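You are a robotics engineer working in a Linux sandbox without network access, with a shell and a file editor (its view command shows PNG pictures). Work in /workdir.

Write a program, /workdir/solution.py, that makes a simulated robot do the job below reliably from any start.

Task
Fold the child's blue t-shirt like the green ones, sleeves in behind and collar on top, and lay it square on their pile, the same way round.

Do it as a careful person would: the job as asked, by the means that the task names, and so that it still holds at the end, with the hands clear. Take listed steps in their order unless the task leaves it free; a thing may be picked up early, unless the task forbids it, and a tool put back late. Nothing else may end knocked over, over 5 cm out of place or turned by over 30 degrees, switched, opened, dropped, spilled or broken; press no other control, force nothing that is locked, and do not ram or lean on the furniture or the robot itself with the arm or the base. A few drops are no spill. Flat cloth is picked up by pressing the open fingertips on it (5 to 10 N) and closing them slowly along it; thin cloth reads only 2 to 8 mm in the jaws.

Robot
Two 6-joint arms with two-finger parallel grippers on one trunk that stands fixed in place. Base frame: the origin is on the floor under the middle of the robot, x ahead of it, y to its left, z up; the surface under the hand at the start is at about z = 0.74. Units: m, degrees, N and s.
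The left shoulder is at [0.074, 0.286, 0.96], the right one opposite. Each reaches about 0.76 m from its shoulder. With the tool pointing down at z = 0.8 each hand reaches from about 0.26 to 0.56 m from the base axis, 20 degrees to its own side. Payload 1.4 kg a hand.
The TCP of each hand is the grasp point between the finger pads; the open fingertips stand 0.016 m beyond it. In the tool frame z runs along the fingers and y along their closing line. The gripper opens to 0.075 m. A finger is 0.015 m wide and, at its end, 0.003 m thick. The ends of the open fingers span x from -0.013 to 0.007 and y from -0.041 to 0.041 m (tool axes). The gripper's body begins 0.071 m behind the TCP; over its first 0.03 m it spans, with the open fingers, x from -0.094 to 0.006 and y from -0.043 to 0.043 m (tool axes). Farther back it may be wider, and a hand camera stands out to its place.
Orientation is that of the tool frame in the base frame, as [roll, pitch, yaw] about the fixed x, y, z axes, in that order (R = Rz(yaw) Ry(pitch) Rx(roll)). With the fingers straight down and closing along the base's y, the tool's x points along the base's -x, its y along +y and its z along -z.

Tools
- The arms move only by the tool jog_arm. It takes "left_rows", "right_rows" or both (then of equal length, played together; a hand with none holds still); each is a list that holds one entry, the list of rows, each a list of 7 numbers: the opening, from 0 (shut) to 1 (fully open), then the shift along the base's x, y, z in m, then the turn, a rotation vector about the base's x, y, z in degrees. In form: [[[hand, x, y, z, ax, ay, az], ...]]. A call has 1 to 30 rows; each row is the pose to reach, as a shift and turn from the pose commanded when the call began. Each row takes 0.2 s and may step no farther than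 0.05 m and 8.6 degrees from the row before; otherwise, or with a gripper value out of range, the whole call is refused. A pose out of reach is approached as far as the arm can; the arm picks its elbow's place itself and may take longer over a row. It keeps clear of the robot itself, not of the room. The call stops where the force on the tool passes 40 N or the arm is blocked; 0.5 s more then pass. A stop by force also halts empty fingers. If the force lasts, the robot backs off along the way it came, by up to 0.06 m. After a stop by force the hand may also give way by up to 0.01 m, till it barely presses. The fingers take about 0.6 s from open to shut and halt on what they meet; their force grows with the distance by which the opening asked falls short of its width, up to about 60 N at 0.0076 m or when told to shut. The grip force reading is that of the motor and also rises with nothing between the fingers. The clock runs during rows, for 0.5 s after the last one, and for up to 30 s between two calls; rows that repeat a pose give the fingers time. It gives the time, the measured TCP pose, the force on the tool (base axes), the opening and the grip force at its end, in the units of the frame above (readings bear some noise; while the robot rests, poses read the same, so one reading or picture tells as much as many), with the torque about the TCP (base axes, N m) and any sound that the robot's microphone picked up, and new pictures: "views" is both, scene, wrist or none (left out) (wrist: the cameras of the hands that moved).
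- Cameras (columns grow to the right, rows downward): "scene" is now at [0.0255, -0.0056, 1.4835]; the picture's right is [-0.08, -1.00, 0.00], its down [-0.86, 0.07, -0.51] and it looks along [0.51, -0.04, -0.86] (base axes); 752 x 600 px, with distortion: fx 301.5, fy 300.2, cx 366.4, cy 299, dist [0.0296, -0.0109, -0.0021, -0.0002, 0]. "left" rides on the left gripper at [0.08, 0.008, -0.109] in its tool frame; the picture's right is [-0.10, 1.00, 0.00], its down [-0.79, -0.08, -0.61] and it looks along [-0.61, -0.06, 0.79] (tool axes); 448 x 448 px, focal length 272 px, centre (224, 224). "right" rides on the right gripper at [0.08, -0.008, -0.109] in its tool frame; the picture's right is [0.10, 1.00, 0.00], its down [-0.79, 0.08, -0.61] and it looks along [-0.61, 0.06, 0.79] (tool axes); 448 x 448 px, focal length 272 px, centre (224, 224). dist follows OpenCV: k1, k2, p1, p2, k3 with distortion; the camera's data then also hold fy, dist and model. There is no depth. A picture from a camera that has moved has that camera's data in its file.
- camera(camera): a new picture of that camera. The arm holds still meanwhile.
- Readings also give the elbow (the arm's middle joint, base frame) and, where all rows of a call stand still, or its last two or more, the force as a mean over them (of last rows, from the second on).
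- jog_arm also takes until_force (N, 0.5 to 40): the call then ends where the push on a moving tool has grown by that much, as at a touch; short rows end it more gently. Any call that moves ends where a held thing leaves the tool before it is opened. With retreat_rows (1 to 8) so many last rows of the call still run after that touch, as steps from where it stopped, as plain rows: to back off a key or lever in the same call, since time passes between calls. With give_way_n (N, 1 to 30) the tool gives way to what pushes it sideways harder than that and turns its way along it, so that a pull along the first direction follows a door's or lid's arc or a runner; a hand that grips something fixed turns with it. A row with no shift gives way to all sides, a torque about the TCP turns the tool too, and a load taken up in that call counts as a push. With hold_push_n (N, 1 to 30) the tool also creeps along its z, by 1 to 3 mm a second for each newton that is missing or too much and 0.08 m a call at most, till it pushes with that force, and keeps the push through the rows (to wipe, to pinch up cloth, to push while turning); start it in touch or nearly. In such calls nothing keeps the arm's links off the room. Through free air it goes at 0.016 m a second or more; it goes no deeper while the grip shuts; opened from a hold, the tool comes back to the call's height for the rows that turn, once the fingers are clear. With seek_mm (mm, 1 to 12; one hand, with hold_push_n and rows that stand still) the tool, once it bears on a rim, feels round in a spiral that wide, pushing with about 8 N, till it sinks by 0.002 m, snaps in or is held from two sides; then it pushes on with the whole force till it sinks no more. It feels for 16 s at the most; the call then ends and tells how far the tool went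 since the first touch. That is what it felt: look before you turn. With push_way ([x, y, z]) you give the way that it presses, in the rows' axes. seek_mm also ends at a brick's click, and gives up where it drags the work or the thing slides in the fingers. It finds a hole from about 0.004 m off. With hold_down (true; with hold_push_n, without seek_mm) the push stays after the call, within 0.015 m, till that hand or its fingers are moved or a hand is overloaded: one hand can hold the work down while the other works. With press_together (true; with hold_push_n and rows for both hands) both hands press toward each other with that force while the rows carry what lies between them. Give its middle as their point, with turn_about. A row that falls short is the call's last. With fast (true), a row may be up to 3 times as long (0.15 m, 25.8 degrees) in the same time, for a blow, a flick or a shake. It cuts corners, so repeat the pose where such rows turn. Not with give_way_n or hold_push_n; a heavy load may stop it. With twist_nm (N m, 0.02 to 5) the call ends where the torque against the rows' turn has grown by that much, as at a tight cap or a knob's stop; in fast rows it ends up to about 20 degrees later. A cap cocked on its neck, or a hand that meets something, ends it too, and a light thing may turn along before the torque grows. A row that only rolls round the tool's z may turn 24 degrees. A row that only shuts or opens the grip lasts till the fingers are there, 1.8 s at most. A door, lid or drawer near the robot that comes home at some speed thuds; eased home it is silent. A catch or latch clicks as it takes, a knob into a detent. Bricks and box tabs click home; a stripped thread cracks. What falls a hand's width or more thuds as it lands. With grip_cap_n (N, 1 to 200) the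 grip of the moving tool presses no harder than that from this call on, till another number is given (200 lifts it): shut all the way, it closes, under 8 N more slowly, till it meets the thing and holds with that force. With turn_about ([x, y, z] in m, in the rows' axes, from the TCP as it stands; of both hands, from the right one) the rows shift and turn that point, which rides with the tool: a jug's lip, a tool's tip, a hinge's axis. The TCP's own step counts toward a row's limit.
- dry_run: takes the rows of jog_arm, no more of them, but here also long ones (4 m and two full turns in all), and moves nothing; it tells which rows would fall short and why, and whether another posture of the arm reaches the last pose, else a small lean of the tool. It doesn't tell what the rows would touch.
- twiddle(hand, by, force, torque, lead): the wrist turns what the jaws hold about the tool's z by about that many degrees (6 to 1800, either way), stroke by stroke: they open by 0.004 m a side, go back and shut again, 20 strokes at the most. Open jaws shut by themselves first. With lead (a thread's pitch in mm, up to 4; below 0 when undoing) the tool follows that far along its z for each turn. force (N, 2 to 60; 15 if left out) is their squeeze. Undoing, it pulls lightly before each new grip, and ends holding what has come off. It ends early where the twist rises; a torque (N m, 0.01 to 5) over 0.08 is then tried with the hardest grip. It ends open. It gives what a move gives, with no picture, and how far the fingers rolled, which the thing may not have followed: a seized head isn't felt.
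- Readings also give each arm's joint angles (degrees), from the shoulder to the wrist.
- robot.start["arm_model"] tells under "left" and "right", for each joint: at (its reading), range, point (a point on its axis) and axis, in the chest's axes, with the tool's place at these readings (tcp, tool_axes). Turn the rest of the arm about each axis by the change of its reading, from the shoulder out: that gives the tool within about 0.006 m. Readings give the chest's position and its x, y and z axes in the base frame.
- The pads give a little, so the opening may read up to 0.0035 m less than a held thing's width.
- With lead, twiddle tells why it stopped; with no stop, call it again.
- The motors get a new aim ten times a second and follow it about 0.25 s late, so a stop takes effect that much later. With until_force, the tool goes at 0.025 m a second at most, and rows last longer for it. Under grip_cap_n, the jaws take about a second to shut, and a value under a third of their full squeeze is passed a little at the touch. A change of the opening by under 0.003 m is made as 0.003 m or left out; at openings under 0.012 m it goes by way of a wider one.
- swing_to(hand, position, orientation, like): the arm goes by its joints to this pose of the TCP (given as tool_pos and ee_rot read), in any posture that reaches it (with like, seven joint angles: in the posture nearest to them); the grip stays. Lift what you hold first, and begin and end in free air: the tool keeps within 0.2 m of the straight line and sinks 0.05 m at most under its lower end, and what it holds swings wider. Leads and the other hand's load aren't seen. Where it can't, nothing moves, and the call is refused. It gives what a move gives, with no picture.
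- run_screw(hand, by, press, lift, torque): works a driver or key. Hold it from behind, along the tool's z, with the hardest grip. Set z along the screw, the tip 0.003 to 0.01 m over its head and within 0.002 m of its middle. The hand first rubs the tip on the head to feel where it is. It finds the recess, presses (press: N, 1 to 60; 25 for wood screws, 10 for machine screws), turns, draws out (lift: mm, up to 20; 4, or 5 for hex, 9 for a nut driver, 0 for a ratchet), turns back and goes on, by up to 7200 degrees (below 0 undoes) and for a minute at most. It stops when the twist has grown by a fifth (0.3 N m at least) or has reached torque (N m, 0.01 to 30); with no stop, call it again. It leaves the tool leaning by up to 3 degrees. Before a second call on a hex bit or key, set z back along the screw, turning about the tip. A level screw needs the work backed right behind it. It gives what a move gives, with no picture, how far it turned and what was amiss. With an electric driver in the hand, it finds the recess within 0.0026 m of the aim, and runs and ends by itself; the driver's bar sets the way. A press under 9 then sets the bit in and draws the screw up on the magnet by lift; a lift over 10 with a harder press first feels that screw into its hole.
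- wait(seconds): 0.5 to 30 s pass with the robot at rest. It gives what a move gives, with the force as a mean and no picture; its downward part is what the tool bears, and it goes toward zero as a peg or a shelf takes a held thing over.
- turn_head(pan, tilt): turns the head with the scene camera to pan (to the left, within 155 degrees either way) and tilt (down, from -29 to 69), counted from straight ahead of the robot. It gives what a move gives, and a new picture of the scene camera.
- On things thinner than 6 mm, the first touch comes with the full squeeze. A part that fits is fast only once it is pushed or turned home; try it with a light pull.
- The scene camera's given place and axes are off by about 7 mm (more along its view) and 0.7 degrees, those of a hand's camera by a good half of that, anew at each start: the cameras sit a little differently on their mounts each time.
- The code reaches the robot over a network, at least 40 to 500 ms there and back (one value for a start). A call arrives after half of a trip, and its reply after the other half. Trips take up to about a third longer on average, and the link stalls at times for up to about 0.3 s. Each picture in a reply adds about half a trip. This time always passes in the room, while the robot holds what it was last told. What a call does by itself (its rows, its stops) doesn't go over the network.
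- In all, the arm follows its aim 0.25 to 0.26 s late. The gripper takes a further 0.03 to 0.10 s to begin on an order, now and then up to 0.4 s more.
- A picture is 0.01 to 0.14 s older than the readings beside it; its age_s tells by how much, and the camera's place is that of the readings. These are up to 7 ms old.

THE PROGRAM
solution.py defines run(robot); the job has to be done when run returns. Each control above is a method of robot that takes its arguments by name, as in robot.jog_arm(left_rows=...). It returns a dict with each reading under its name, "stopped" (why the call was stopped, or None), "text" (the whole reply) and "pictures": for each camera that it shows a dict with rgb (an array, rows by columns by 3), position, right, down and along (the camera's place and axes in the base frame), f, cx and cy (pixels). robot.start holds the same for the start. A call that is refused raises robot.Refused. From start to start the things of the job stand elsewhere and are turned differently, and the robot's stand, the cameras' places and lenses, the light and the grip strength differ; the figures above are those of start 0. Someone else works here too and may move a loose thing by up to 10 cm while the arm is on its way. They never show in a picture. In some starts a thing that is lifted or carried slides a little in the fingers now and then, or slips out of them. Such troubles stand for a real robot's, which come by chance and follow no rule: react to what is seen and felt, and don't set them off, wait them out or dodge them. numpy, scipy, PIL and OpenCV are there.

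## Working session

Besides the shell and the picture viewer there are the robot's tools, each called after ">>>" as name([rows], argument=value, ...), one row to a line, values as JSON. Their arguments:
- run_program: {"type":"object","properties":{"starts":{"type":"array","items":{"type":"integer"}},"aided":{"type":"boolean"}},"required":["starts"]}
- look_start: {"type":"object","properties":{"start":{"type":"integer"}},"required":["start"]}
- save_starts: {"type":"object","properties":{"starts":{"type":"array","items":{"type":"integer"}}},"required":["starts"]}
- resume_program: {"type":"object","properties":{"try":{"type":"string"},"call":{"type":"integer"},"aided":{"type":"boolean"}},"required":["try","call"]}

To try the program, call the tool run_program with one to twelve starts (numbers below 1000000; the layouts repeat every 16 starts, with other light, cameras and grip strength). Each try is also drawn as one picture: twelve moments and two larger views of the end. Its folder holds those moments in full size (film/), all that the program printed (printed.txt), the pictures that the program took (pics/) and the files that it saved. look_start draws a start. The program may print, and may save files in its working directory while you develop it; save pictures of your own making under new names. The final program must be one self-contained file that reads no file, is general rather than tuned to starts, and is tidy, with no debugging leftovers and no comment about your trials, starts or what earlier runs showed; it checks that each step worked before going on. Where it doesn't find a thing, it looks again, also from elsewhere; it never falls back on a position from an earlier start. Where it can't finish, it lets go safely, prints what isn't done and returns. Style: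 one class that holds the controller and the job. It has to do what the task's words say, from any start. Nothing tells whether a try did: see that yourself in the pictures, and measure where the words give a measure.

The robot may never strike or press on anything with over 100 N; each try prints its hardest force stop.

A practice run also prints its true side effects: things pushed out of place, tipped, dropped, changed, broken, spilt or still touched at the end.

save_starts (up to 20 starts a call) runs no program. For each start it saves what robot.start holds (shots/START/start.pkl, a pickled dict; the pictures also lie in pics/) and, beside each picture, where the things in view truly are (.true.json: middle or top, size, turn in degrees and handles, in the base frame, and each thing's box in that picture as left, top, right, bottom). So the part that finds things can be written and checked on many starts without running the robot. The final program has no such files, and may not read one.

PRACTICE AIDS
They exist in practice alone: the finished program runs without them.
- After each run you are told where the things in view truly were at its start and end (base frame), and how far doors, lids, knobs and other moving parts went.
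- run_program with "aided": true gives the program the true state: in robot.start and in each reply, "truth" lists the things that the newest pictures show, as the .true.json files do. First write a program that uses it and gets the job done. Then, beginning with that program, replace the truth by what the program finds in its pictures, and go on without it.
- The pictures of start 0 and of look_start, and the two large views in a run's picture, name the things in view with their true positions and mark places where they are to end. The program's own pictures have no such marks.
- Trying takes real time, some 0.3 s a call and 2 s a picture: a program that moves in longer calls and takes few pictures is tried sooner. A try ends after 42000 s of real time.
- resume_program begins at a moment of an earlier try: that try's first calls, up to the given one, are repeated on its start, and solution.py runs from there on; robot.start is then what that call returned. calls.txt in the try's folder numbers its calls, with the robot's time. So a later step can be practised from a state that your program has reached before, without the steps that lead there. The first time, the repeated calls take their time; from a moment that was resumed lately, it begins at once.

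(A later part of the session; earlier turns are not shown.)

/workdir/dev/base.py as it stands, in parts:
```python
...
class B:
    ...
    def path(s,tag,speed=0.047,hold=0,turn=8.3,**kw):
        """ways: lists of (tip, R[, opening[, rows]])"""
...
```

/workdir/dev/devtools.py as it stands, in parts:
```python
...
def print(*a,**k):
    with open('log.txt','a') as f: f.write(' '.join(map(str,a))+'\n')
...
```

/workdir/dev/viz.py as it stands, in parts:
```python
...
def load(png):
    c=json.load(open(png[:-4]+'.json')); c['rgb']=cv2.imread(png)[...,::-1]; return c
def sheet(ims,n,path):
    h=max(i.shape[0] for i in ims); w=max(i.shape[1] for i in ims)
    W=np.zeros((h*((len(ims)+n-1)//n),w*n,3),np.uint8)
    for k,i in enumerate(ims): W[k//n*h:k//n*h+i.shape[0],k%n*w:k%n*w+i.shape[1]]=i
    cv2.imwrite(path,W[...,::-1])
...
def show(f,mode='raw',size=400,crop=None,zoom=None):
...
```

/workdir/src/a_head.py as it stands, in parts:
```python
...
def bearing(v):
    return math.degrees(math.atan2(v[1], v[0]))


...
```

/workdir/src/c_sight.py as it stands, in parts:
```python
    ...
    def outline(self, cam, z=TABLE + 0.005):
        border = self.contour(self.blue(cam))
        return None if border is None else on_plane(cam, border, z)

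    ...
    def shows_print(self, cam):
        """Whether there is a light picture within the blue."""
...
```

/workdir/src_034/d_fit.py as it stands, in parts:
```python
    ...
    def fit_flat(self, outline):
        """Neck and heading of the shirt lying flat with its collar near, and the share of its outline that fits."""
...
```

```bash
cd /workdir; cat dev/devtools.py dev/lib.py dev/lanes.py; ls runs | tail -40; ls dev; cat dev/fl.py dev/tr.py
```

```text
import time, pickle, sys
np.set_printoptions(precision=3,suppress=True,linewidth=160)
def print(*a,**k):
    with open('log.txt','a') as f: f.write(' '.join(map(str,a))+'\n')
class Tap:
    """logs calls, keeps pictures and state"""
    def __init__(s,robot): s.r=robot; s.start=robot.start; s.Refused=robot.Refused; s.n=0; s.t0=time.time(); s.job=None; s.tag=''
    def who(s):
        f=sys._getframe(2); names=[]
        while f and len(names)<2:
            if f.f_code.co_name not in('move','carry','survey','<dictcomp>','look','photo'): names.append(f.f_code.co_name)
            f=f.f_back
        return names
    def jog_arm(s,**k):
        rep=s.r.jog_arm(**k); j=s.job; j.reading=rep
        o=f"{'<'.join(s.who())} t={rep['t']:.1f} w={time.time()-s.t0:.0f}"+(f" STOP={rep['stopped']}" if rep['stopped'] else '')
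        for h in HANDS:
            if h+'_rows' in k: o+=f" |{h[0]} {j.tip(h)} e{np.round(1000*(j.tip(h)-j.aim[h][0])).astype(int)} F{np.round(rep[h+'_force']).astype(int)} w{rep[h+'_gripper_width']*1000:.1f}"
        print(o)
        for l in rep['text'].split('\n'):
            if not l.startswith(('t:','left_','right_','chest','head pan','left joints','right joints','truth','stopped')): print('     >',l[:200])
        s.dump(rep['t']); return rep
    def dump(s,t):
        d={k:(tuple(v) if isinstance(v,Place) else v) for k,v in vars(s.job).items() if k not in('robot','reading','cam','background') and not callable(v)}
        with open('state.pkl','ab') as f: pickle.dump((t,d),f)
    def camera(s,camera):
        rep=s.r.camera(camera=camera); j=s.job; s.n+=1; c=rep['pictures'][camera]
        if s.who()[0] in('calibrate',): return rep
        if s.who()[0]=='has_moved' and not j.__dict__.get('keep'): return rep
        if camera=='scene' and hasattr(j,'corrected'): c=j.corrected(c,j.camera_error)
        tr=rep.get('truth',[]); tr=tr['things'] if isinstance(tr,dict) else tr
        pickle.dump(dict(c,truth=tr,tips={h:j.tip(h) for h in HANDS},Rs={h:j.frame(h) for h in HANDS},open=dict(j.opening),table=j.table,pile=j.pile and tuple(j.pile),origin=j.origin),open(f'p{s.n:03d}_{camera}_{s.tag or s.who()[0]}.pkl','wb')); s.tag=''
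        s.truth=tr
        for t in tr:
            if 'blue' in t['name']: s.K=np.array(t['own_corners']+[t['neck']]); s.blue=t; print(f'   pic{s.n} truth',s.K.tolist(),t['lies_open'],t['top_z'],[(u['centre'][:2],u['yaw']+90) for u in tr if 'green' in u['name']])
        s.dump(j.reading['t']); return rep
    def dry_run(s,**k):
        try: rep=s.r.dry_run(**k)
        except s.Refused as e: print('     dry refused',e); raise
        if 'every row' not in rep['text']: print('     dry',rep['text'][:130])
        return rep
    def __getattr__(s,k): return getattr(s.r,k)
def begin(robot,cls):
    tap=Tap(robot); j=tap.job=cls(tap)
    if 'STATE' in globals(): vars(j).update(pickle.loads(bytes.fromhex(STATE)))
    for k in('pile','home'):
        if getattr(j,k): setattr(j,k,Place(*getattr(j,k)[:2]))
    return j
def snap(j,tag,cam='scene'):
    j.robot.tag=tag; c=j.robot.camera(cam)['pictures'][cam]
    return j.corrected(c,j.camera_error) if cam=='scene' else c
def check(j,ways,tag=''):
    rows=j.rows(ways); print('   check',tag,len(rows),'clear',round(min(j.clearance(r) for r in rows),3),'slack',[round(min(j.slack(h,*r[h][:2]) for r in rows)) for h in ways])
import sys,glob,pickle,numpy as np,cv2
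sys.path.insert(0,'/workdir/dev'); import viz
exec(''.join(open(f).read() for f in sorted(glob.glob('/workdir/src/[a-y]_*.py'))))
np.set_printoptions(precision=3,suppress=True,linewidth=160)
class R_: start=pickle.load(open('/workdir/shots/0/start.pkl','rb'))
j=ShirtFolder(R_)
import __main__; __main__.Pile=namedtuple("Pile","centre heading length width"); __main__.Place=Place
def load(f): return pickle.load(open(f,'rb'))
"""lanes.py RUN SIZE PATTERN [starts]: one row per lane"""
import sys,glob,re; sys.path.insert(0,'/workdir/dev'); import viz,numpy as np
run,size,pat=sys.argv[1],int(sys.argv[2]),sys.argv[3]; rows=[]; import os; Z=os.environ.get('Z')
for d in sorted(glob.glob(f'/workdir/runs/{run}_*')):
    if len(sys.argv)>4 and d.split('start')[-1] not in sys.argv[4:]: continue
    rows.append([viz.show(f,'top',size,zoom=Z) for f in sorted(glob.glob(d+'/p*scene*.pkl')) if re.search(pat,f.split('/')[-1])])
n=min(max(map(len,rows)),2000//size); blank=np.zeros((size,size,3),np.uint8)
viz.sheet([i for r in rows for i in (r[-n:]+[blank]*n)[:n]],n,'/workdir/tmp/r.png')
029_start7
030_start7
031_start7
032_start7
033_start16
033_start18
033_start19
033_start20
033_start22
033_start23
033_start24
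033_start25
033_start26
033_start27
033_start28
033_start29
034_start32
034_start34
034_start35
034_start38
034_start39
034_start40
034_start41
034_start43
034_start44
034_start45
034_start46
034_start47
035_start48
035_start50
035_start51
035_start52
035_start54
035_start55
035_start56
035_start57
035_start58
035_start59
035_start60
035_start61
base.py
chk.py
chk2.py
chk3.py
chk4.py
chk5.py
devtools.py
e1.py
e10.py
e11.py
e12.py
e13.py
e14.py
e15.py
e16.py
e2.py
e3.py
e4.py
e5.py
e6.py
e7.py
e8.py
e9.py
f1.py
f2.py
f3.py
f4.py
f5.py
f6.py
f7.py
f8.py
fit1.py
fl.py
g0.py
g1.py
g2.py
g3.py
kin.py
lanes.py
lib.py
mk.py
mk2.py
mock.py
pf.py
sh.py
states.py
t1.py
t2.py
tr.py
u1.py
u2.py
u3.py
u4.py
viz.py
import sys,glob; sys.path.insert(0,'/workdir/dev'); from lib import *
ims=[]
for d in sorted(glob.glob('/workdir/runs/'+sys.argv[1]+'_*')):
    L=open(d+'/log.txt').read().split('\n'); last=None
    for k,l in enumerate(L):
        if m:=re.match(r'\s+pic(\d+) ',l): last=int(m[1])
        if l.startswith('ITER laid'):
            n=[int(m[1]) for x in L[k:k+4] if (m:=re.match(r'\s+pic(\d+) ',x))]
            if not n: continue
            f=glob.glob(d+f'/p{n[0]:03d}_scene*')[0]; c=load(f); O=j.outline(c); j.heading=0; j.table=c['table']
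            neck,hd,fit=j.fit_flat(O); loc=(O-neck)@axes(hd)
            s=[loc[np.argmax(loc@[-0.35,sd])] for sd in(1,-1)]; h=[loc[np.argmax(loc@[1,sd])] for sd in(1,-1)]
            print(d[-2:],neck,round(hd,1),round(fit,2),*s,*h,round(cv2.contourArea(O.astype(np.float32)),3))
            ims.append(viz.show(f,'top',330,zoom=0.6))
viz.sheet(ims,6,'/workdir/tmp/r.png')
"""tr.py RUN REGEX [starts]: true places of all shirts"""
import sys,glob,re,pickle,numpy as np
sys.path.insert(0,'/workdir/dev'); from lib import *
for d in sorted(glob.glob(f'/workdir/runs/{sys.argv[1]}_*')):
    if len(sys.argv)>3 and d.split('start')[-1] not in sys.argv[3:]: continue
    for f in sorted(glob.glob(d+'/p*scene*.pkl')):
        if re.search(sys.argv[2],f.split('/')[-1]):
            c=load(f); print(d[-2:],f.split('/')[-1][:18].ljust(18),' | '.join(f"{t['name'][:5]} {np.array(t['centre'])} {np.array(t.get('size',[]))} {t.get('turn',t.get('yaw'))}" for t in c['truth'] if 'shirt' in t['name']))
```

```bash
cd /workdir; cat runs/035_start50/log.txt | cut -c1-220 | head -150; ls runs/035_start50 runs/035_start50/pics | head -100
```

```text
rest<prepare t=3.4 w=3 |l [0.198 0.55  0.982] e[-2  0  2] F[3 2 1] w75.2 |r [ 0.197 -0.551  0.981] e[-3 -1  1] F[-2  6 -3] w75.2
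   pic1 truth [[0.568, -0.143, 0.741], [0.559, -0.077, 0.741], [0.553, -0.035, 0.745], [0.586, -0.224, 0.741], [0.599, -0.024, 0.741]] 0.24 0.813 [([0.497, -0.482], 9.0), ([0.497, -0.474], 6.0)]
FIND_PILE  Place(centre=array([ 0.51, -0.49]), heading=np.float64(8.97145886408424))
calibrate<prepare t=8.4 w=9 |l [0.501 0.299 0.843] e[ 1 -1  3] F[4 1 1] w0.0
calibrate<prepare t=11.0 w=12 |l [0.441 0.079 0.842] e[ 0 -1  2] F[ 1 -2  1] w0.0
calibrate<prepare t=13.4 w=15 |l [0.292 0.026 0.842] e[1 1 2] F[ 1 -2  1] w0.0
rest<calibrate t=17.4 w=19 |l [0.197 0.55  0.979] e[-3  0 -1] F[-2 -6 -4] w0.0
calibrate<prepare t=20.5 w=22 |r [ 0.501 -0.3    0.842] e[1 0 2] F[0 0 1] w0.0
calibrate<prepare t=23.2 w=25 |r [ 0.372 -0.121  0.841] e[ 1 -1  1] F[1 0 3] w0.0
calibrate<prepare t=25.4 w=28 |r [ 0.291 -0.022  0.844] e[0 2 4] F[-1  0  1] w0.0
rest<calibrate t=29.4 w=33 |r [ 0.202 -0.55   0.977] e[ 2  0 -3] F[ 2 -4  3] w0.0
   pic8 truth [[0.568, -0.143, 0.741], [0.559, -0.077, 0.741], [0.553, -0.035, 0.745], [0.586, -0.224, 0.741], [0.599, -0.024, 0.741]] 0.24 0.813 [([0.497, -0.482], 9.0), ([0.497, -0.474], 6.0)]
FIND_PILE  Place(centre=array([ 0.498, -0.488]), heading=np.float64(5.100648911527031))
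VARIANT 2 (0.102, 0.085, -0.03) (1, False) table (np.float64(0.0), np.float64(0.2833704779738494))
   pic9 truth [[0.568, -0.143, 0.741], [0.559, -0.077, 0.741], [0.553, -0.035, 0.745], [0.586, -0.224, 0.741], [0.599, -0.024, 0.741]] 0.24 0.813 [([0.497, -0.482], 9.0), ([0.497, -0.474], 6.0)]
FIND_PILE  Place(centre=array([ 0.497, -0.487]), heading=np.float64(5.861113939406408))
   plan [0.565 0.006] [ 0.62  -0.249] True [2, 3] [0.043, 0.043]
pinch<hang t=36.3 w=53 |l [ 0.566 -0.005  0.767] e[-1  0  7] F[ 8 -7  0] w38.0 |r [ 0.616 -0.242  0.764] e[ 3 -1  4] F[-2  0  2] w38.0
pinch<hang t=39.5 w=158 |l [ 0.569 -0.009  0.752] e[ 15 -12  24] F[-2  2  4] w3.2 |r [ 0.61  -0.239  0.751] e[12  4 22] F[2 1 4] w2.0
hang<turn_over t=43.5 w=269 |l [0.383 0.118 1.187] e[ 0 -2 -3] F[ 4 -4  8] w3.2 |r [ 0.382 -0.119  1.186] e[-1  2 -4] F[-4 -4 -8] w2.0
tighten<hang t=44.4 w=288 |l [0.383 0.13  1.188] e[ 0 -3 -2] F[ 2 -2  4] w3.2 |r [ 0.381 -0.129  1.187] e[-2  4 -3] F[3 2 6] w2.0
lay_away<turn_over t=49.9 w=396 |l [0.703 0.123 0.765] e[ 0 -2  7] F[-14   4   2] w2.8 |r [ 0.707 -0.122  0.764] e[4 3 6] F[-8 -2  3] w2.0
let_go<lay_away t=60.4 w=491 |l [0.205 0.553 0.985] e[5 3 5] F[-3 -7 -4] w16.8 |r [ 0.202 -0.552  0.981] e[ 2 -2  1] F[-3  6 -5] w16.0
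TURN_OVER  None
   pic11 truth [[0.43, -0.204, 0.743], [0.307, 0.053, 0.745], [0.562, 0.14, 0.741], [0.69, -0.139, 0.741], [0.726, 0.1, 0.742]] 0.8 0.772 [([0.497, -0.482], 9.0), ([0.497, -0.474], 6.0)]
FIND_PILE  Place(centre=array([ 0.498, -0.487]), heading=np.float64(5.884604481874192))
   plan [0.303 0.063] [ 0.429 -0.2  ] True [1, 0] [0.011, 0.004]
pinch<hang t=67.0 w=498 |l [0.291 0.137 0.869] e[-5 -1 -5] F[-1  2  0] w38.0 |r [ 0.396 -0.25   0.874] e[ 0 -2  0] F[5 1 2] w37.2
pinch<hang t=68.9 w=503 |l [0.31  0.057 0.757] e[-2 -2 -3] F[2 0 2] w38.0 |r [ 0.435 -0.19   0.76 ] e[1 0 0] F[0 0 2] w37.2
pinch<hang t=72.1 w=563 |l [0.315 0.056 0.742] e[  9 -10   7] F[0 0 6] w3.2 |r [ 0.438 -0.188  0.745] e[15  5 11] F[0 0 6] w2.8
hang<turn_over t=76.4 w=655 |l [0.379 0.132 1.182] e[-5 -6 -8] F[-3  0 -6] w2.8 |r [ 0.385 -0.138  1.184] e[ 2  1 -6] F[2 0 1] w2.4
tighten<hang t=77.3 w=671 |l [0.379 0.146 1.183] e[-4 -5 -7] F[-1 -2 -2] w2.8 |r [ 0.383 -0.148  1.185] e[-1  3 -5] F[4 1 5] w2.4
   pic13 truth [[0.38, -0.147, 1.173], [0.375, 0.139, 1.197], [0.379, 0.199, 0.844], [0.353, -0.171, 0.841], [0.376, -0.005, 0.769]] 0.14 1.202 []
lay_turned<turn_over t=82.9 w=776 |l [0.34  0.054 0.758] e[-5 -3 -4] F[-4  4  2] w2.8 |r [ 0.62  -0.013  0.765] e[-1  4  3] F[-4 -2  1] w2.4
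let_go<lay_turned t=89.2 w=889 |r [ 0.197 -0.549  0.976] e[-3  1 -4] F[-1  4 -4] w16.8
lay_turned<turn_over t=90.7 w=914 |l [ 0.348 -0.063  0.761] e[-4  0 -1] F[ 2 -4  0] w2.8
let_go<lay_turned t=96.0 w=949 |l [0.194 0.548 0.975] e[-6 -2 -5] F[-1 -4 -3] w16.8
TURN_OVER  turned
   pic14 truth [[0.63, -0.03, 0.759], [0.357, -0.05, 0.768], [0.287, 0.154, 0.688], [0.616, 0.015, 0.741], [0.404, 0.02, 0.749]] 0.46 0.777 [([0.497, -0.482], 9.0), ([0.497, -0.474], 6.0)]
FIND_PILE  Place(centre=array([ 0.498, -0.489]), heading=np.float64(6.64136355081871))
   plan [ 0.637 -0.016] [ 0.344 -0.064] True [0, 1] [0.015, 0.019]
pinch<hang t=101.2 w=960 |l [ 0.633 -0.009  0.763] e[5 1 3] F[-2  1  1] w37.6 |r [ 0.349 -0.053  0.763] e[0 0 3] F[ 0 -2  1] w37.6
pinch<hang t=104.4 w=1021 |l [ 0.635 -0.004  0.751] e[21 -2 24] F[1 0 3] w4.8 |r [ 0.357 -0.046  0.753] e[16 16 18] F[-1  1  8] w2.8
hang<turn_over t=109.5 w=1122 |l [0.385 0.132 1.189] e[  1 -10  -1] F[ 6 -4  8] w4.4 |r [ 0.386 -0.135  1.187] e[ 2  6 -3] F[ 0  1 -1] w2.4
tighten<hang t=110.5 w=1138 |l [0.386 0.14  1.189] e[  3 -14  -1] F[-3  1 -8] w4.8 |r [ 0.384 -0.14   1.19 ] e[ 0 14  0] F[0 3 2] w2.4
   pic16 truth [[0.384, 0.135, 1.182], [0.38, -0.136, 1.179], [0.339, -0.13, 0.854], [0.341, 0.217, 0.896], [0.377, 0.053, 0.817]] 0.18 1.205 []
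lay_away<turn_over t=116.3 w=1246 |l [0.703 0.124 0.76 ] e[ 0 -7  2] F[-14   4   3] w4.4 |r [ 0.702 -0.126  0.765] e[-1  6  7] F[-12  -3   2] w2.4
let_go<lay_away t=121.9 w=1297 |l [0.2   0.548 0.977] e[ 0 -2 -3] F[-2 -3 -2] w16.4 |r [ 0.2   -0.549  0.982] e[0 1 2] F[ 1 -2  2] w16.4
TURN_OVER  laid
   pic17 truth [[0.714, 0.146, 0.765], [0.701, -0.128, 0.754], [0.394, -0.186, 0.741], [0.411, 0.231, 0.75], [0.325, 0.023, 0.743]] 0.82 0.773 [([0.497, -0.482], 9.0), ([0.497, -0.474], 6.0)]
FIND_PILE  Place(centre=array([ 0.498, -0.487]), heading=np.float64(8.495628675691421))
FIT_FLAT  (array([0.319, 0.087]), -13.849284774022491, np.float64(0.94))
   plan [0.413 0.237] [ 0.471 -0.175] True [3, 2] [0.006, 0.078]
pinch<hang t=127.8 w=1306 |l [0.42  0.226 0.76 ] e[4 0 0] F[0 1 0] w37.6 |r [ 0.467 -0.165  0.761] e[2 2 1] F[2 1 1] w37.6
pinch<hang t=131.0 w=1357 |l [0.415 0.224 0.741] e[10 -4  7] F[0 0 4] w2.4 |r [ 0.458 -0.167  0.743] e[ 5  4 10] F[3 0 5] w2.4
hang<turn_over t=135.2 w=1429 |l [0.386 0.194 1.187] e[ 3 -4 -3] F[-2  1 -5] w2.4 |r [ 0.384 -0.197  1.185] e[ 1  1 -5] F[4 3 6] w2.4
tighten<hang t=136.1 w=1446 |l [0.385 0.206 1.187] e[ 2 -5 -3] F[ 1 -1  1] w2.4 |r [ 0.383 -0.207  1.185] e[ 0  4 -5] F[4 3 8] w2.4
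lay_away<turn_over t=141.8 w=1564 |l [0.702 0.199 0.76 ] e[-1 -3  2] F[-15   4   2] w2.4 |r [ 0.702 -0.198  0.762] e[-2  4  4] F[11  3 -2] w2.4
let_go<lay_away t=147.4 w=1621 |l [0.202 0.547 0.977] e[ 2 -3 -3] F[2 0 0] w16.4 |r [ 0.199 -0.552  0.984] e[-1 -2  4] F[-1  4 -4] w16.4
TURN_OVER  None
   pic19 truth [[0.385, 0.087, 0.746], [0.467, -0.194, 0.744], [0.648, -0.235, 0.741], [0.707, 0.217, 0.748], [0.569, 0.004, 0.746]] 0.68 0.767 [([0.497, -0.482], 9.0), ([0.497, -0.474], 6.0)]
FIND_PILE  Place(centre=array([ 0.498, -0.487]), heading=np.float64(8.878506058947892))
   plan [0.383 0.084] [ 0.44 -0.18] True [0, 1] [0.004, 0.031]
pinch<hang t=153.8 w=1629 |l [0.369 0.134 0.855] e[ 1  0 -3] F[ 4 -3  1] w37.2 |r [ 0.42  -0.22   0.856] e[ 0 -1 -2] F[-6 -2  0] w37.6
pinch<hang t=155.6 w=1636 |l [0.394 0.076 0.761] e[ 2 -2  1] F[0 0 4] w37.2 |r [ 0.451 -0.175  0.76 ] e[ 2 -2  0] F[0 1 4] w37.6
pinch<hang t=158.8 w=1710 |l [0.396 0.074 0.743] e[ 13 -10   9] F[ 3 -3  1] w2.4 |r [ 0.455 -0.173  0.746] e[17  4 13] F[2 2 4] w2.4
hang<turn_over t=163.5 w=1790 |l [0.383 0.126 1.185] e[ 0 -3 -5] F[ 2 -1  2] w2.0 |r [ 0.383 -0.127  1.191] e[-1  2  1] F[-1  0 -2] w2.4
tighten<hang t=164.3 w=1800 |l [0.384 0.134 1.187] e[ 1 -7 -3] F[ 0 -2 -2] w2.0 |r [ 0.381 -0.134  1.191] e[-2  7  1] F[2 4 6] w2.4
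   pic21 truth [[0.385, 0.127, 1.187], [0.365, -0.125, 1.17], [0.332, -0.14, 0.837], [0.394, 0.146, 0.837], [0.383, -0.002, 0.765]] 0.19 1.205 []
lay_away<turn_over t=170.2 w=1907 |l [0.704 0.121 0.762] e[ 0 -7  4] F[-5  1  2] w2.0 |r [ 0.707 -0.124  0.766] e[4 5 8] F[12  5  0] w2.4
let_go<lay_away t=175.5 w=1962 |l [0.199 0.548 0.977] e[-1 -2 -3] F[-1 -3 -4] w16.0 |r [ 0.203 -0.548  0.98 ] e[3 2 0] F[-1  4 -2] w16.4
TURN_OVER  laid
   pic22 truth [[0.733, 0.11, 0.752], [0.698, -0.131, 0.744], [0.372, -0.121, 0.759], [0.384, 0.153, 0.751], [0.306, 0.001, 0.747]] 0.87 0.781 [([0.497, -0.482], 9.0), ([0.497, -0.474], 6.0)]
FIND_PILE  Place(centre=array([ 0.499, -0.489]), heading=np.float64(9.88510796355854))
FIT_FLAT  (array([ 0.315, -0.097]), 14.535628516930592, np.float64(0.8825))
   plan [0.729 0.118] [ 0.725 -0.145] False [0, 1] [0.008, 0.031]
   plan [ 0.725 -0.145] [0.729 0.118] False [1, 0] [0.031, 0.008]
   plan [ 0.298 -0.047] [ 0.725 -0.145] False [4, 1] [0.048, 0.031]
   plan [ 0.725 -0.145] [ 0.298 -0.047] False [1, 4] [0.031, 0.048]
   plan [0.729 0.118] [ 0.298 -0.047] False [0, 4] [0.008, 0.048]
   plan [ 0.298 -0.047] [0.729 0.118] False [4, 0] [0.048, 0.008]
   plan [0.307 0.052] [ 0.725 -0.145] False [4, 1] [0.051, 0.031]
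   plan [ 0.725 -0.145] [0.307 0.052] False [1, 4] [0.031, 0.051]
   plan [0.729 0.118] [0.307 0.052] False [0, 4] [0.008, 0.051]
   plan [0.307 0.052] [0.729 0.118] False [4, 0] [0.051, 0.008]
   plan [0.729 0.118] [ 0.691 -0.162] False [0, 1] [0.008, 0.032]
   plan [ 0.691 -0.162] [0.729 0.118] False [1, 0] [0.032, 0.008]
   plan [0.386 0.195] [0.729 0.118] False [3, 0] [0.042, 0.008]
   plan [0.729 0.118] [0.386 0.195] False [0, 3] [0.008, 0.042]
   plan [0.307 0.052] [ 0.691 -0.162] True [4, 1] [0.051, 0.032]
pinch<hang t=182.9 w=1971 |l [0.313 0.076 0.831] e[1 2 1] F[-2  2  1] w37.2 |r [ 0.668 -0.173  0.835] e[ 3 -2  5] F[-10  -2   0] w37.2
pinch<hang t=184.2 w=1979 |l [0.318 0.048 0.762] e[ 0 -1  2] F[0 0 3] w37.2 |r [ 0.691 -0.152  0.765] e[ 2 -1  5] F[-13  -4   2] w37.2
pinch<hang t=187.3 w=2047 |l [0.321 0.049 0.743] e[11 -7  8] F[0 0 4] w2.4 |r [ 0.694 -0.147  0.758] e[21  8 31] F[0 0 5] w3.6
hang<turn_over t=192.4 w=2168 |l [0.384 0.202 1.188] e[ 0 -9 -2] F[ 0 -2 -2] w2.4 |r [ 0.382 -0.208  1.188] e[-1  3 -2] F[ 2  0 -1] w3.2
tighten<hang t=193.4 w=2188 |l [0.383 0.211 1.19 ] e[  0 -12   0] F[ 1 -3  2] w2.4 |r [ 0.384 -0.217  1.188] e[ 1  6 -2] F[2 3 2] w3.2
lay_away<turn_over t=199.1 w=2308 |l [0.704 0.2   0.764] e[ 0 -7  6] F[-16   3   2] w2.4 |r [ 0.705 -0.2    0.765] e[2 8 7] F[-6 -1  2] w3.2
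let_go<lay_away t=204.7 w=2369 |l [0.202 0.547 0.98 ] e[ 2 -3  0] F[1 2 1] w16.0 |r [ 0.204 -0.55   0.982] e[4 0 2] F[-1  4 -3] w16.0
TURN_OVER  None
   pic24 truth [[0.454, -0.088, 0.747], [0.709, -0.193, 0.745], [0.508, -0.012, 0.752], [0.565, 0.219, 0.742], [0.698, 0.162, 0.756]] 0.56 0.778 [([0.497, -0.482], 9.0), ([0.497, -0.474], 6.0)]
FIND_PILE  Place(centre=array([ 0.498, -0.489]), heading=np.float64(8.537464418717917))
   plan [0.555 0.214] [ 0.445 -0.082] True [3, 0] [0.011, 0.011]
pinch<hang t=211.2 w=2377 |l [0.523 0.247 0.86 ] e[ 4 -1  2] F[-9  2 -1] w37.2 |r [ 0.425 -0.138  0.859] e[ 0 -1  1] F[-6 -2  0] w37.2
pinch<hang t=212.9 w=2378 |l [0.566 0.206 0.763] e[ 3 -1  3] F[-2  0  1] w37.2 |r [ 0.458 -0.079  0.762] e[2 1 2] F[1 1 0] w37.2
pinch<hang t=216.1 w=2436 |l [0.563 0.207 0.742] e[14 -2 11] F[1 0 1] w2.0 |r [ 0.458 -0.08   0.745] e[13  6 13] F[0 0 4] w2.0
hang<turn_over t=220.3 w=2515 |l [0.383 0.152 1.186] e[ 0 -1 -4] F[-1  1 -3] w2.0 |r [ 0.383 -0.154  1.186] e[ 0 -1 -4] F[3 4 7] w2.0
tighten<hang t=221.2 w=2526 |l [0.383 0.163 1.187] e[ 0 -3 -3] F[-1  0 -2] w2.0 |r [ 0.382 -0.163  1.186] e[-1  3 -4] F[2 2 3] w2.0
tighten<hang t=222.1 w=2539 |l [0.385 0.179 1.187] e[ 1 -4 -3] F[ 3 -4  6] w2.0 |r [ 0.383 -0.177  1.187] e[-1  6 -3] F[2 3 6] w2.0
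lay_away<turn_over t=227.7 w=2630 |l [0.704 0.168 0.76 ] e[ 1 -6  2] F[-10   2   2] w2.0 |r [ 0.703 -0.169  0.763] e[-1  5  5] F[-10  -2   2] w2.0
let_go<lay_away t=232.6 w=2659 |l [0.203 0.55  0.979] e[ 3  0 -1] F[ 0 -1 -1] w16.0 |r [ 0.198 -0.553  0.978] e[-2 -3 -2] F[-1  4 -3] w16.8
TURN_OVER  None
   pic26 truth [[0.717, -0.182, 0.75], [0.445, -0.243, 0.753], [0.271, 0.05, 0.74], [0.732, 0.158, 0.758], [0.492, 0.191, 0.742]] 0.98 0.769 [([0.497, -0.482], 9.0), ([0.497, -0.474], 6.0)]
FIND_PILE  Place(centre=array([ 0.498, -0.49 ]), heading=np.float64(9.887800742232969))
   plan [ 0.722 -0.175] [ 0.437 -0.248] False [0, 1] [0.009, 0.009]
   plan [ 0.437 -0.248] [ 0.722 -0.175] False [1, 0] [0.009, 0.009]
   plan [0.715 0.081] [ 0.33  -0.028] False [3, 2] [0.079, 0.098]
   plan [ 0.33  -0.028] [0.715 0.081] False [2, 3] [0.098, 0.079]
   plan [0.715 0.081] [0.263 0.042] False [3, 2] [0.079, 0.011]
   plan [0.263 0.042] [0.715 0.081] False [2, 3] [0.011, 0.079]
   plan [0.742 0.156] [0.263 0.042] False [3, 2] [0.01, 0.011]
   plan [0.263 0.042] [0.742 0.156] False [2, 3] [0.011, 0.01]
   plan [0.742 0.156] [ 0.33  -0.028] False [3, 2] [0.01, 0.098]
   plan [ 0.33  -0.028] [0.742 0.156] False [2, 3] [0.098, 0.01]
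   plan [0.715 0.081] [ 0.722 -0.175] False [3, 0] [0.079, 0.009]
   plan [ 0.722 -0.175] [0.715 0.081] False [0, 3] [0.009, 0.079]
   plan [0.263 0.042] [ 0.437 -0.248] False [2, 1] [0.011, 0.009]
   plan [ 0.437 -0.248] [0.263 0.042] False [1, 2] [0.009, 0.011]
   plan [ 0.33  -0.028] [ 0.437 -0.248] True [2, 1] [0.098, 0.009]
pinch<hang t=239.0 w=2671 |l [ 0.334 -0.018  0.762] e[ 2 -1  2] F[ 5 -5 -1] w37.2 |r [ 0.443 -0.238  0.763] e[ 2 -1  3] F[0 0 1] w38.0
pinch<hang t=242.2 w=2719 |l [ 0.33  -0.012  0.745] e[ 7 -4 12] F[1 0 6] w3.2 |r [ 0.437 -0.236  0.742] e[7 3 8] F[-6  0  4] w2.8
hang<turn_over t=246.9 w=2801 |l [0.387 0.12  1.187] e[ 4 -3 -3] F[-5  2 -8] w3.2 |r [ 0.385 -0.122  1.185] e[ 1  1 -5] F[5 1 5] w2.8
tighten<hang t=248.0 w=2816 |l [0.386 0.131 1.187] e[ 3 -5 -3] F[ 3 -5  6] w3.2 |r [ 0.384 -0.13   1.186] e[ 0  5 -4] F[1 1 2] w2.8
lay_away<turn_over t=253.6 w=2879 |l [0.703 0.121 0.761] e[-1 -5  3] F[ 8 -2  0] w3.2 |r [ 0.704 -0.12   0.763] e[0 6 5] F[-15  -4   4] w2.8
let_go<lay_away t=263.8 w=2959 |l [0.204 0.551 0.981] e[4 1 1] F[-2 -5 -4] w16.8 |r [ 0.199 -0.55   0.979] e[-1  0 -1] F[0 1 0] w16.8
TURN_OVER  None
   pic28 truth [[0.462, -0.196, 0.742], [0.722, -0.126, 0.749], [0.73, 0.179, 0.744], [0.298, 0.057, 0.748], [0.487, 0.162, 0.742]] 0.74 0.775 [([0.497, -0.482], 9.0), ([0.497, -0.474], 6.0)]
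FIND_PILE  Place(centre=array([ 0.497, -0.488]), heading=np.float64(5.578412613923177))
RETURN_PILE  True
UNDONE ['the shirt is not folded, and not on the pile'] Place(centre=array([ 0.497, -0.488]), heading=np.float64(5.578412613923177)) Place(centre=array([ 0.498, -0.488]), heading=np.float64(5.100648911527031))
runs/035_start50:
calls.txt
film
film.png
log.txt
p001_scene_prepare.pkl
p008_scene_find_shirt.pkl
p009_scene_find_shirt.pkl
p011_scene_find_shirt.pkl
p013_scene_turn_over.pkl
p014_scene_find_shirt.pkl
p016_scene_turn_over.pkl
p017_scene_find_shirt.pkl
p019_scene_find_shirt.pkl
p021_scene_turn_over.pkl
p022_scene_find_shirt.pkl
p024_scene_find_shirt.pkl
p026_scene_find_shirt.pkl
p028_scene_work.pkl
pics
printed.txt
solution.py
state.pkl

runs/035_start50/pics:
000_left.json
000_left.png
000_right.json
000_right.png
000_scene.json
000_scene.png
002_scene.json
002_scene.png
003_scene.json
003_scene.png
005_scene.json
005_scene.png
007_scene.json
007_scene.png
009_scene.json
009_scene.png
013_scene.json
013_scene.png
015_scene.json
015_scene.png
017_scene.json
017_scene.png
019_scene.json
019_scene.png
020_scene.json
020_scene.png
024_scene.json
024_scene.png
033_scene.json
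033_scene.png
038_scene.json
038_scene.png
043_scene.json
043_scene.png
051_scene.json
051_scene.png
054_scene.json
054_scene.png
059_scene.json
059_scene.png
063_scene.json
063_scene.png
066_scene.json
066_scene.png
074_scene.json
074_scene.png
079_scene.json
079_scene.png
084_scene.json
084_scene.png
088_scene.json
088_scene.png
092_scene.json
092_scene.png
099_scene.json
099_scene.png
103_scene.json
103_scene.png
111_scene.json
111_scene.png
114_scene.json
114_scene.png
121_scene.json
121_scene.png
```

```bash
cd /workdir; cat dev/viz.py; cat > dev/flat.py <<'EOF'
"""all laid-flat states with truth: checks fit_flat"""
import sys,glob; sys.path.insert(0,'/workdir/dev'); from lib import *
def states(runs):
    for d in sorted(sum((glob.glob(f'/workdir/runs/{r}_*') for r in runs),[])):
        last=None
        for f in sorted(glob.glob(d+'/p*scene*.pkl')):
            c=load(f); b=[t for t in c['truth'] if 'blue' in t['name']]
            if not b: continue
            K=np.array(b[0]['own_corners']+[b[0]['neck']])
            if K[:2,0].min()>0.65 and K[4,0]<0.42 and K[:,2].max()<0.8 and abs(K[0,1]-K[1,1])>0.2 and abs(K[2,1]-K[3,1])>0.25:
                if last is None or np.abs(last-K).max()>0.01: yield f,c,K
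                last=K
if __name__=='__main__':
    ims=[]
    for f,c,K in states(sys.argv[1:]):
        if 'fold' in f.split('/')[-1]: continue
        O=j.outline(c); j.heading=0; j.table=c['table']
        neck,hd,fit=j.fit_flat(O); th=bearing((K[0]+K[1])/2-K[4])
        print(len(ims),f[14:32],'neck',neck,'err',neck-K[4,:2],'hd',round(hd,1),round(th,1),'fit',round(fit,2),'print',j.shows_print(c),'edge',round(c['table'][1],2))
        ims.append(viz.show(f,'top',280,zoom=0.6))
    viz.sheet(ims,7,'/workdir/tmp/r.png')
EOF
python dev/flat.py 033 034 035
```

```text
import numpy as np, cv2, pickle, json
def project(cam,P):
    d=np.asarray(P,float)-cam['position']
    z=d@np.array(cam['along']); x=d@np.array(cam['right'])/z; y=d@np.array(cam['down'])/z
    if 'dist' in cam:
        k1,k2,p1,p2,k3=cam['dist']; r2=np.minimum(x*x+y*y,4); g=1+k1*r2+k2*r2**2+k3*r2**3
        x,y=x*g+2*p1*x*y+p2*(r2+2*x*x),y*g+p1*(r2+2*y*y)+2*p2*x*y
    return np.stack([cam['cx']+cam['f']*x,cam['cy']+cam.get('fy',cam['f'])*y],-1)
def top(cam,z=0.742,res=0.002,xr=(-0.1,1.0),yr=(-0.9,0.8)):
    X,Y=np.meshgrid(np.arange(xr[1],xr[0],-res),np.arange(yr[1],yr[0],-res),indexing='ij')
    uv=project(cam,np.stack([X,Y,np.full_like(X,z)],-1)).astype(np.float32)
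    return cv2.remap(np.ascontiguousarray(cam['rgb']),uv[...,0],uv[...,1],cv2.INTER_CUBIC), (lambda p:(int(round((yr[1]-p[1])/res)),int(round((xr[1]-p[0])/res))))
def load(png):
    c=json.load(open(png[:-4]+'.json')); c['rgb']=cv2.imread(png)[...,::-1]; return c
def sheet(ims,n,path):
    h=max(i.shape[0] for i in ims); w=max(i.shape[1] for i in ims)
    W=np.zeros((h*((len(ims)+n-1)//n),w*n,3),np.uint8)
    for k,i in enumerate(ims): W[k//n*h:k//n*h+i.shape[0],k%n*w:k%n*w+i.shape[1]]=i
    cv2.imwrite(path,W[...,::-1])
COL=[(255,0,0),(255,140,0),(0,200,0),(0,255,255),(255,0,255)]
def keys(c):
    for t in c.get('truth',[]):
        if 'blue' in t['name']: return np.array(t['own_corners']+[t['neck']])
    return []
def show(f,mode='raw',size=400,crop=None,zoom=None):
    c=pickle.load(open(f,'rb')); K=keys(c)
    if mode=='top':
        if zoom:
            w=float(zoom); b=[t for t in c['truth'] if 'blue' in t['name']][0]; x,y=b['centre'][:2]
            im,px=top(c,z=b['centre'][2],res=w/size,xr=(x-w/2,x+w/2-1e-6),yr=(y-w/2,y+w/2-1e-6)); im=im.copy()
        else: im,px=top(c,res=0.75/size,xr=(0.15,0.9),yr=(-0.35,0.4) if crop is None else crop); im=im.copy()
        for k,col in zip(K,COL): cv2.circle(im,px(k),3,col,-1)
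    else:
        im=np.ascontiguousarray(c['rgb']); o=np.zeros(2)
        if 'dist' in c:
            x0,y0,w=crop or (176,40,400); im=im[y0:y0+w,x0:x0+w]; o=np.array([x0,y0])
        k_=size/im.shape[0]; im=cv2.resize(im,None,fx=k_,fy=k_,interpolation=cv2.INTER_CUBIC)
        for k,col in zip(K,COL): cv2.circle(im,tuple(((project(c,k)-o)*k_).astype(int).tolist()),3,col,-1)
        for h,t in c.get('tips',{}).items(): cv2.drawMarker(im,tuple(np.clip((project(c,t)-o)*k_,-1e4,1e4).astype(int).tolist()),(255,255,0),0,8)
    cv2.putText(im,f.split('/')[-2][-7:]+' '+f.split('/')[-1][:-4],(3,12),0,.42,(255,0,0),1)
    return im
if __name__=='__main__':
    import sys,glob
    n=int(sys.argv[1]); size=int(sys.argv[2]); ims=[]
    for a in sys.argv[3:]:
        mode='raw'
        if a.startswith('top:'): mode='top'; a=a[4:]
        for f in sorted(glob.glob(a)): ims.append(show(f,mode,size))
    sheet(ims,n,'/workdir/tmp/r.png')
0 033_start18/p019_s neck [0.318 0.045] err [-0.009  0.005] hd -4.2 -5.7 fit 0.9 print False edge 0.28
1 033_start20/p020_s neck [0.288 0.03 ] err [-0.01   0.005] hd -0.5 0.6 fit 0.93 print False edge 0.29
2 034_start32/p017_s neck [0.286 0.049] err [-0.006  0.005] hd -6.2 -4.9 fit 0.9 print False edge 0.19
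3 034_start32/p019_s neck [0.286 0.051] err [-0.007  0.004] hd -6.4 -5.6 fit 0.91 print False edge 0.19
4 034_start34/p017_s neck [0.313 0.002] err [-0.01   0.002] hd 1.8 3.3 fit 0.93 print False edge 0.29
5 034_start34/p019_s neck [ 0.319 -0.012] err [-0.011  0.004] hd 3.5 5.1 fit 0.94 print False edge 0.29
6 034_start35/p019_s neck [0.303 0.015] err [-0.007  0.008] hd -1.3 -0.2 fit 0.9 print False edge 0.29
7 034_start35/p021_s neck [0.298 0.014] err [-0.01   0.005] hd -1.7 -0.9 fit 0.94 print False edge 0.29
8 034_start39/p019_s neck [0.284 0.013] err [-0.007  0.002] hd -1.3 -1.9 fit 0.92 print False edge 0.18
9 034_start40/p019_s neck [0.286 0.022] err [-0.005 -0.004] hd -2.1 -3.9 fit 0.96 print False edge 0.24
10 034_start40/p021_s neck [0.286 0.029] err [-0.008 -0.003] hd -2.4 -4.5 fit 0.99 print False edge 0.24
11 034_start41/p018_s neck [0.294 0.117] err [-0.007  0.021] hd -17.4 -15.7 fit 0.9 print False edge 0.19
12 034_start41/p025_s neck [0.275 0.007] err [-0.009  0.013] hd -2.4 -0.1 fit 0.79 print False edge 0.19
13 034_start41/p027_s neck [0.277 0.003] err [-0.01   0.011] hd -3.8 -0.1 fit 0.82 print False edge 0.19
14 034_start43/p017_s neck [0.29  0.043] err [-0.008  0.001] hd -4.7 -4.7 fit 0.92 print False edge 0.24
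15 034_start43/p019_s neck [0.3   0.048] err [-0.007 -0.   ] hd -5.7 -6.0 fit 0.94 print False edge 0.24
16 034_start44/p017_s neck [0.291 0.052] err [-0.015 -0.002] hd -4.9 -4.6 fit 0.88 print False edge 0.23
17 034_start44/p019_s neck [0.301 0.047] err [-0.014 -0.001] hd -4.2 -4.0 fit 0.9 print False edge 0.23
18 034_start45/p019_s neck [0.294 0.051] err [-0.006  0.005] hd -6.7 -5.2 fit 0.92 print False edge 0.24
19 034_start45/p021_s neck [0.297 0.038] err [-0.008 -0.001] hd -4.3 -4.8 fit 0.97 print False edge 0.24
20 034_start46/p017_s neck [0.271 0.038] err [-0.013  0.012] hd -3.6 -3.5 fit 0.98 print False edge 0.18
21 034_start47/p017_s neck [0.299 0.001] err [-0.008  0.008] hd 0.2 1.6 fit 0.96 print False edge 0.18
22 035_start48/p014_s neck [ 0.29  -0.036] err [-0.01  -0.001] hd 6.6 3.4 fit 0.87 print True edge 0.19
23 035_start48/p019_s neck [0.278 0.04 ] err [-0.01   0.002] hd -3.6 -5.1 fit 0.94 print True edge 0.19
24 035_start48/p022_s neck [0.27  0.026] err [-0.009 -0.002] hd -3.8 -4.6 fit 0.89 print True edge 0.19
25 035_start48/p025_s neck [0.28  0.019] err [-0.009 -0.   ] hd -2.5 -3.1 fit 0.89 print True edge 0.19
26 035_start48/p028_s neck [0.283 0.005] err [-0.009 -0.001] hd -1.0 -0.2 fit 0.88 print True edge 0.19
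27 035_start48/p031_s neck [ 0.293 -0.024] err [-0.009 -0.001] hd 3.0 4.5 fit 0.88 print True edge 0.19
28 035_start50/p017_s neck [0.319 0.087] err [-0.006  0.064] hd -13.8 -2.1 fit 0.94 print False edge 0.28
29 035_start50/p022_s neck [ 0.315 -0.097] err [ 0.009 -0.098] hd 14.5 -1.6 fit 0.88 print False edge 0.28
30 035_start51/p019_s neck [0.318 0.043] err [-0.008  0.021] hd -5.0 -2.2 fit 0.86 print False edge 0.29
31 035_start52/p019_s neck [0.296 0.002] err [-0.008  0.001] hd 0.7 1.6 fit 0.95 print False edge 0.29
32 035_start54/p019_s neck [ 0.361 -0.082] err [ 0.017 -0.13 ] hd 18.2 -4.9 fit 0.82 print False edge 0.29
33 035_start54/p024_s neck [ 0.288 -0.034] err [-0.008 -0.004] hd 3.7 4.7 fit 0.94 print False edge 0.29
34 035_start55/p019_s neck [0.285 0.04 ] err [-0.01   0.006] hd -2.3 -1.6 fit 0.93 print False edge 0.19
35 035_start56/p017_s neck [0.289 0.029] err [-0.01   0.001] hd -3.1 -3.1 fit 1.0 print False edge 0.24
36 035_start57/p017_s neck [0.277 0.063] err [-0.009  0.009] hd -7.8 -9.2 fit 0.94 print False edge 0.19
37 035_start58/p017_s neck [0.284 0.004] err [-0.009 -0.   ] hd 2.0 2.4 fit 0.91 print False edge 0.19
38 035_start59/p017_s neck [0.289 0.005] err [-0.006  0.012] hd -1.3 -0.5 fit 0.92 print False edge 0.24
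39 035_start60/p017_s neck [ 0.252 -0.03 ] err [-0.023 -0.05 ] hd 9.2 -0.7 fit 0.86 print False edge 0.23
40 035_start61/p019_s neck [0.289 0.03 ] err [-0.004  0.001] hd -2.4 -1.0 fit 0.92 print False edge 0.24
```

View /workdir/tmp/r.png

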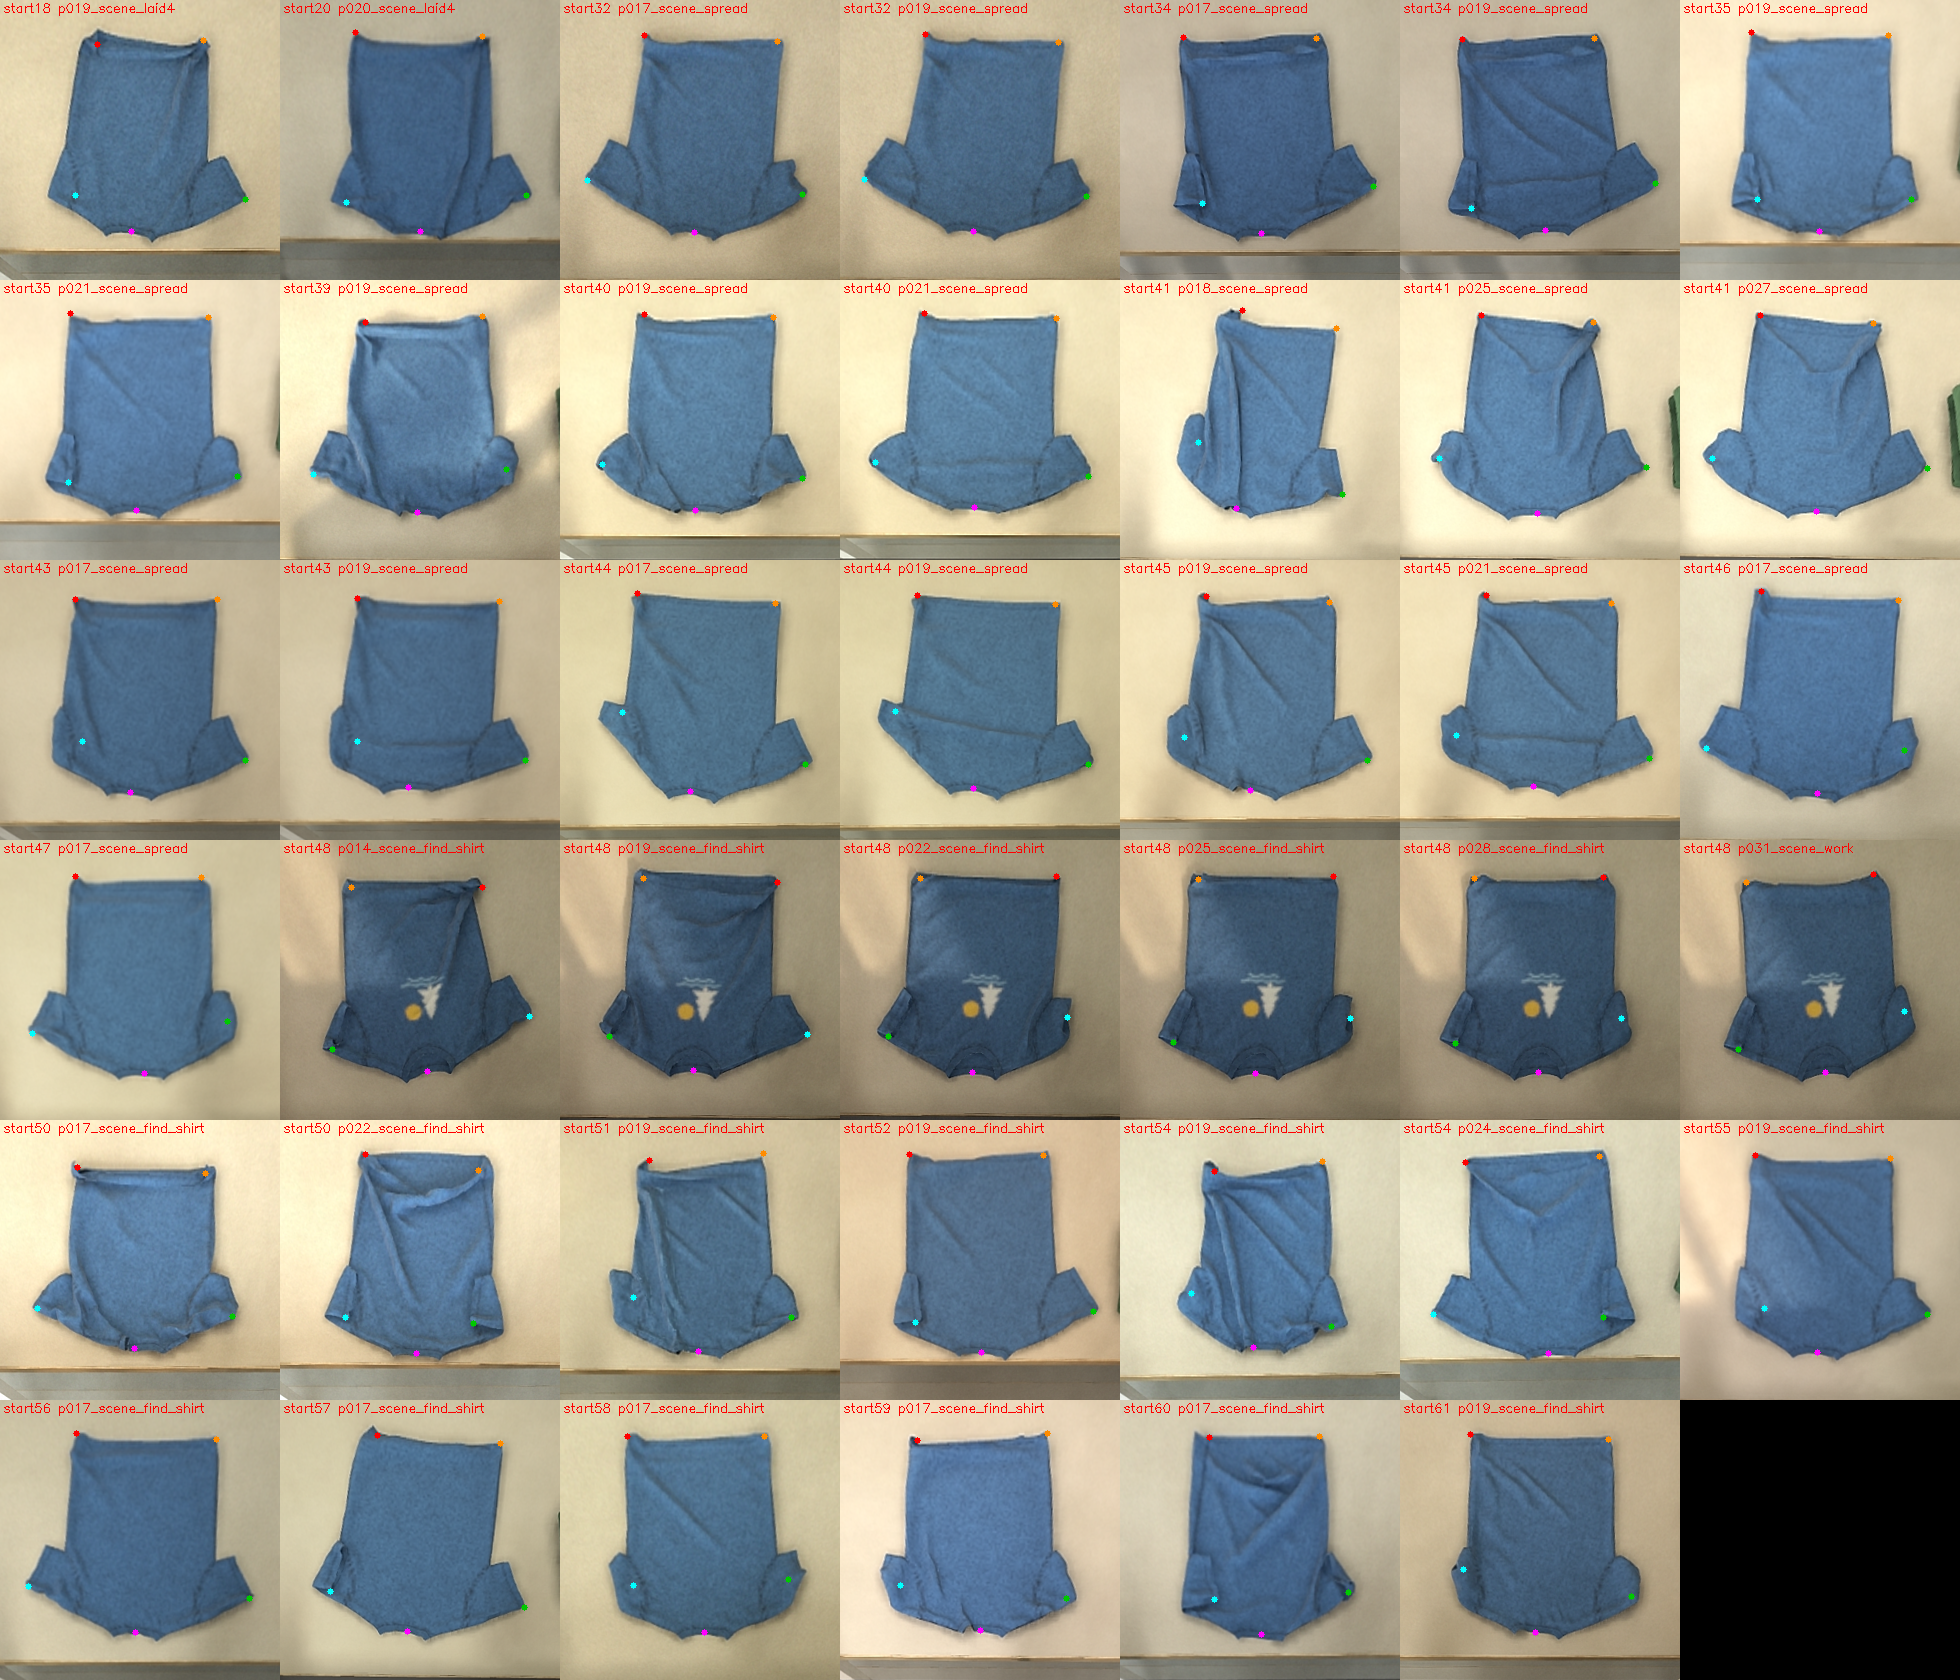

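```bash
cd /workdir; Z=0.52 python dev/lanes.py 035 300 'fold_sides|work' 51 54 56 57 61 60
```

```text
(no output)
```

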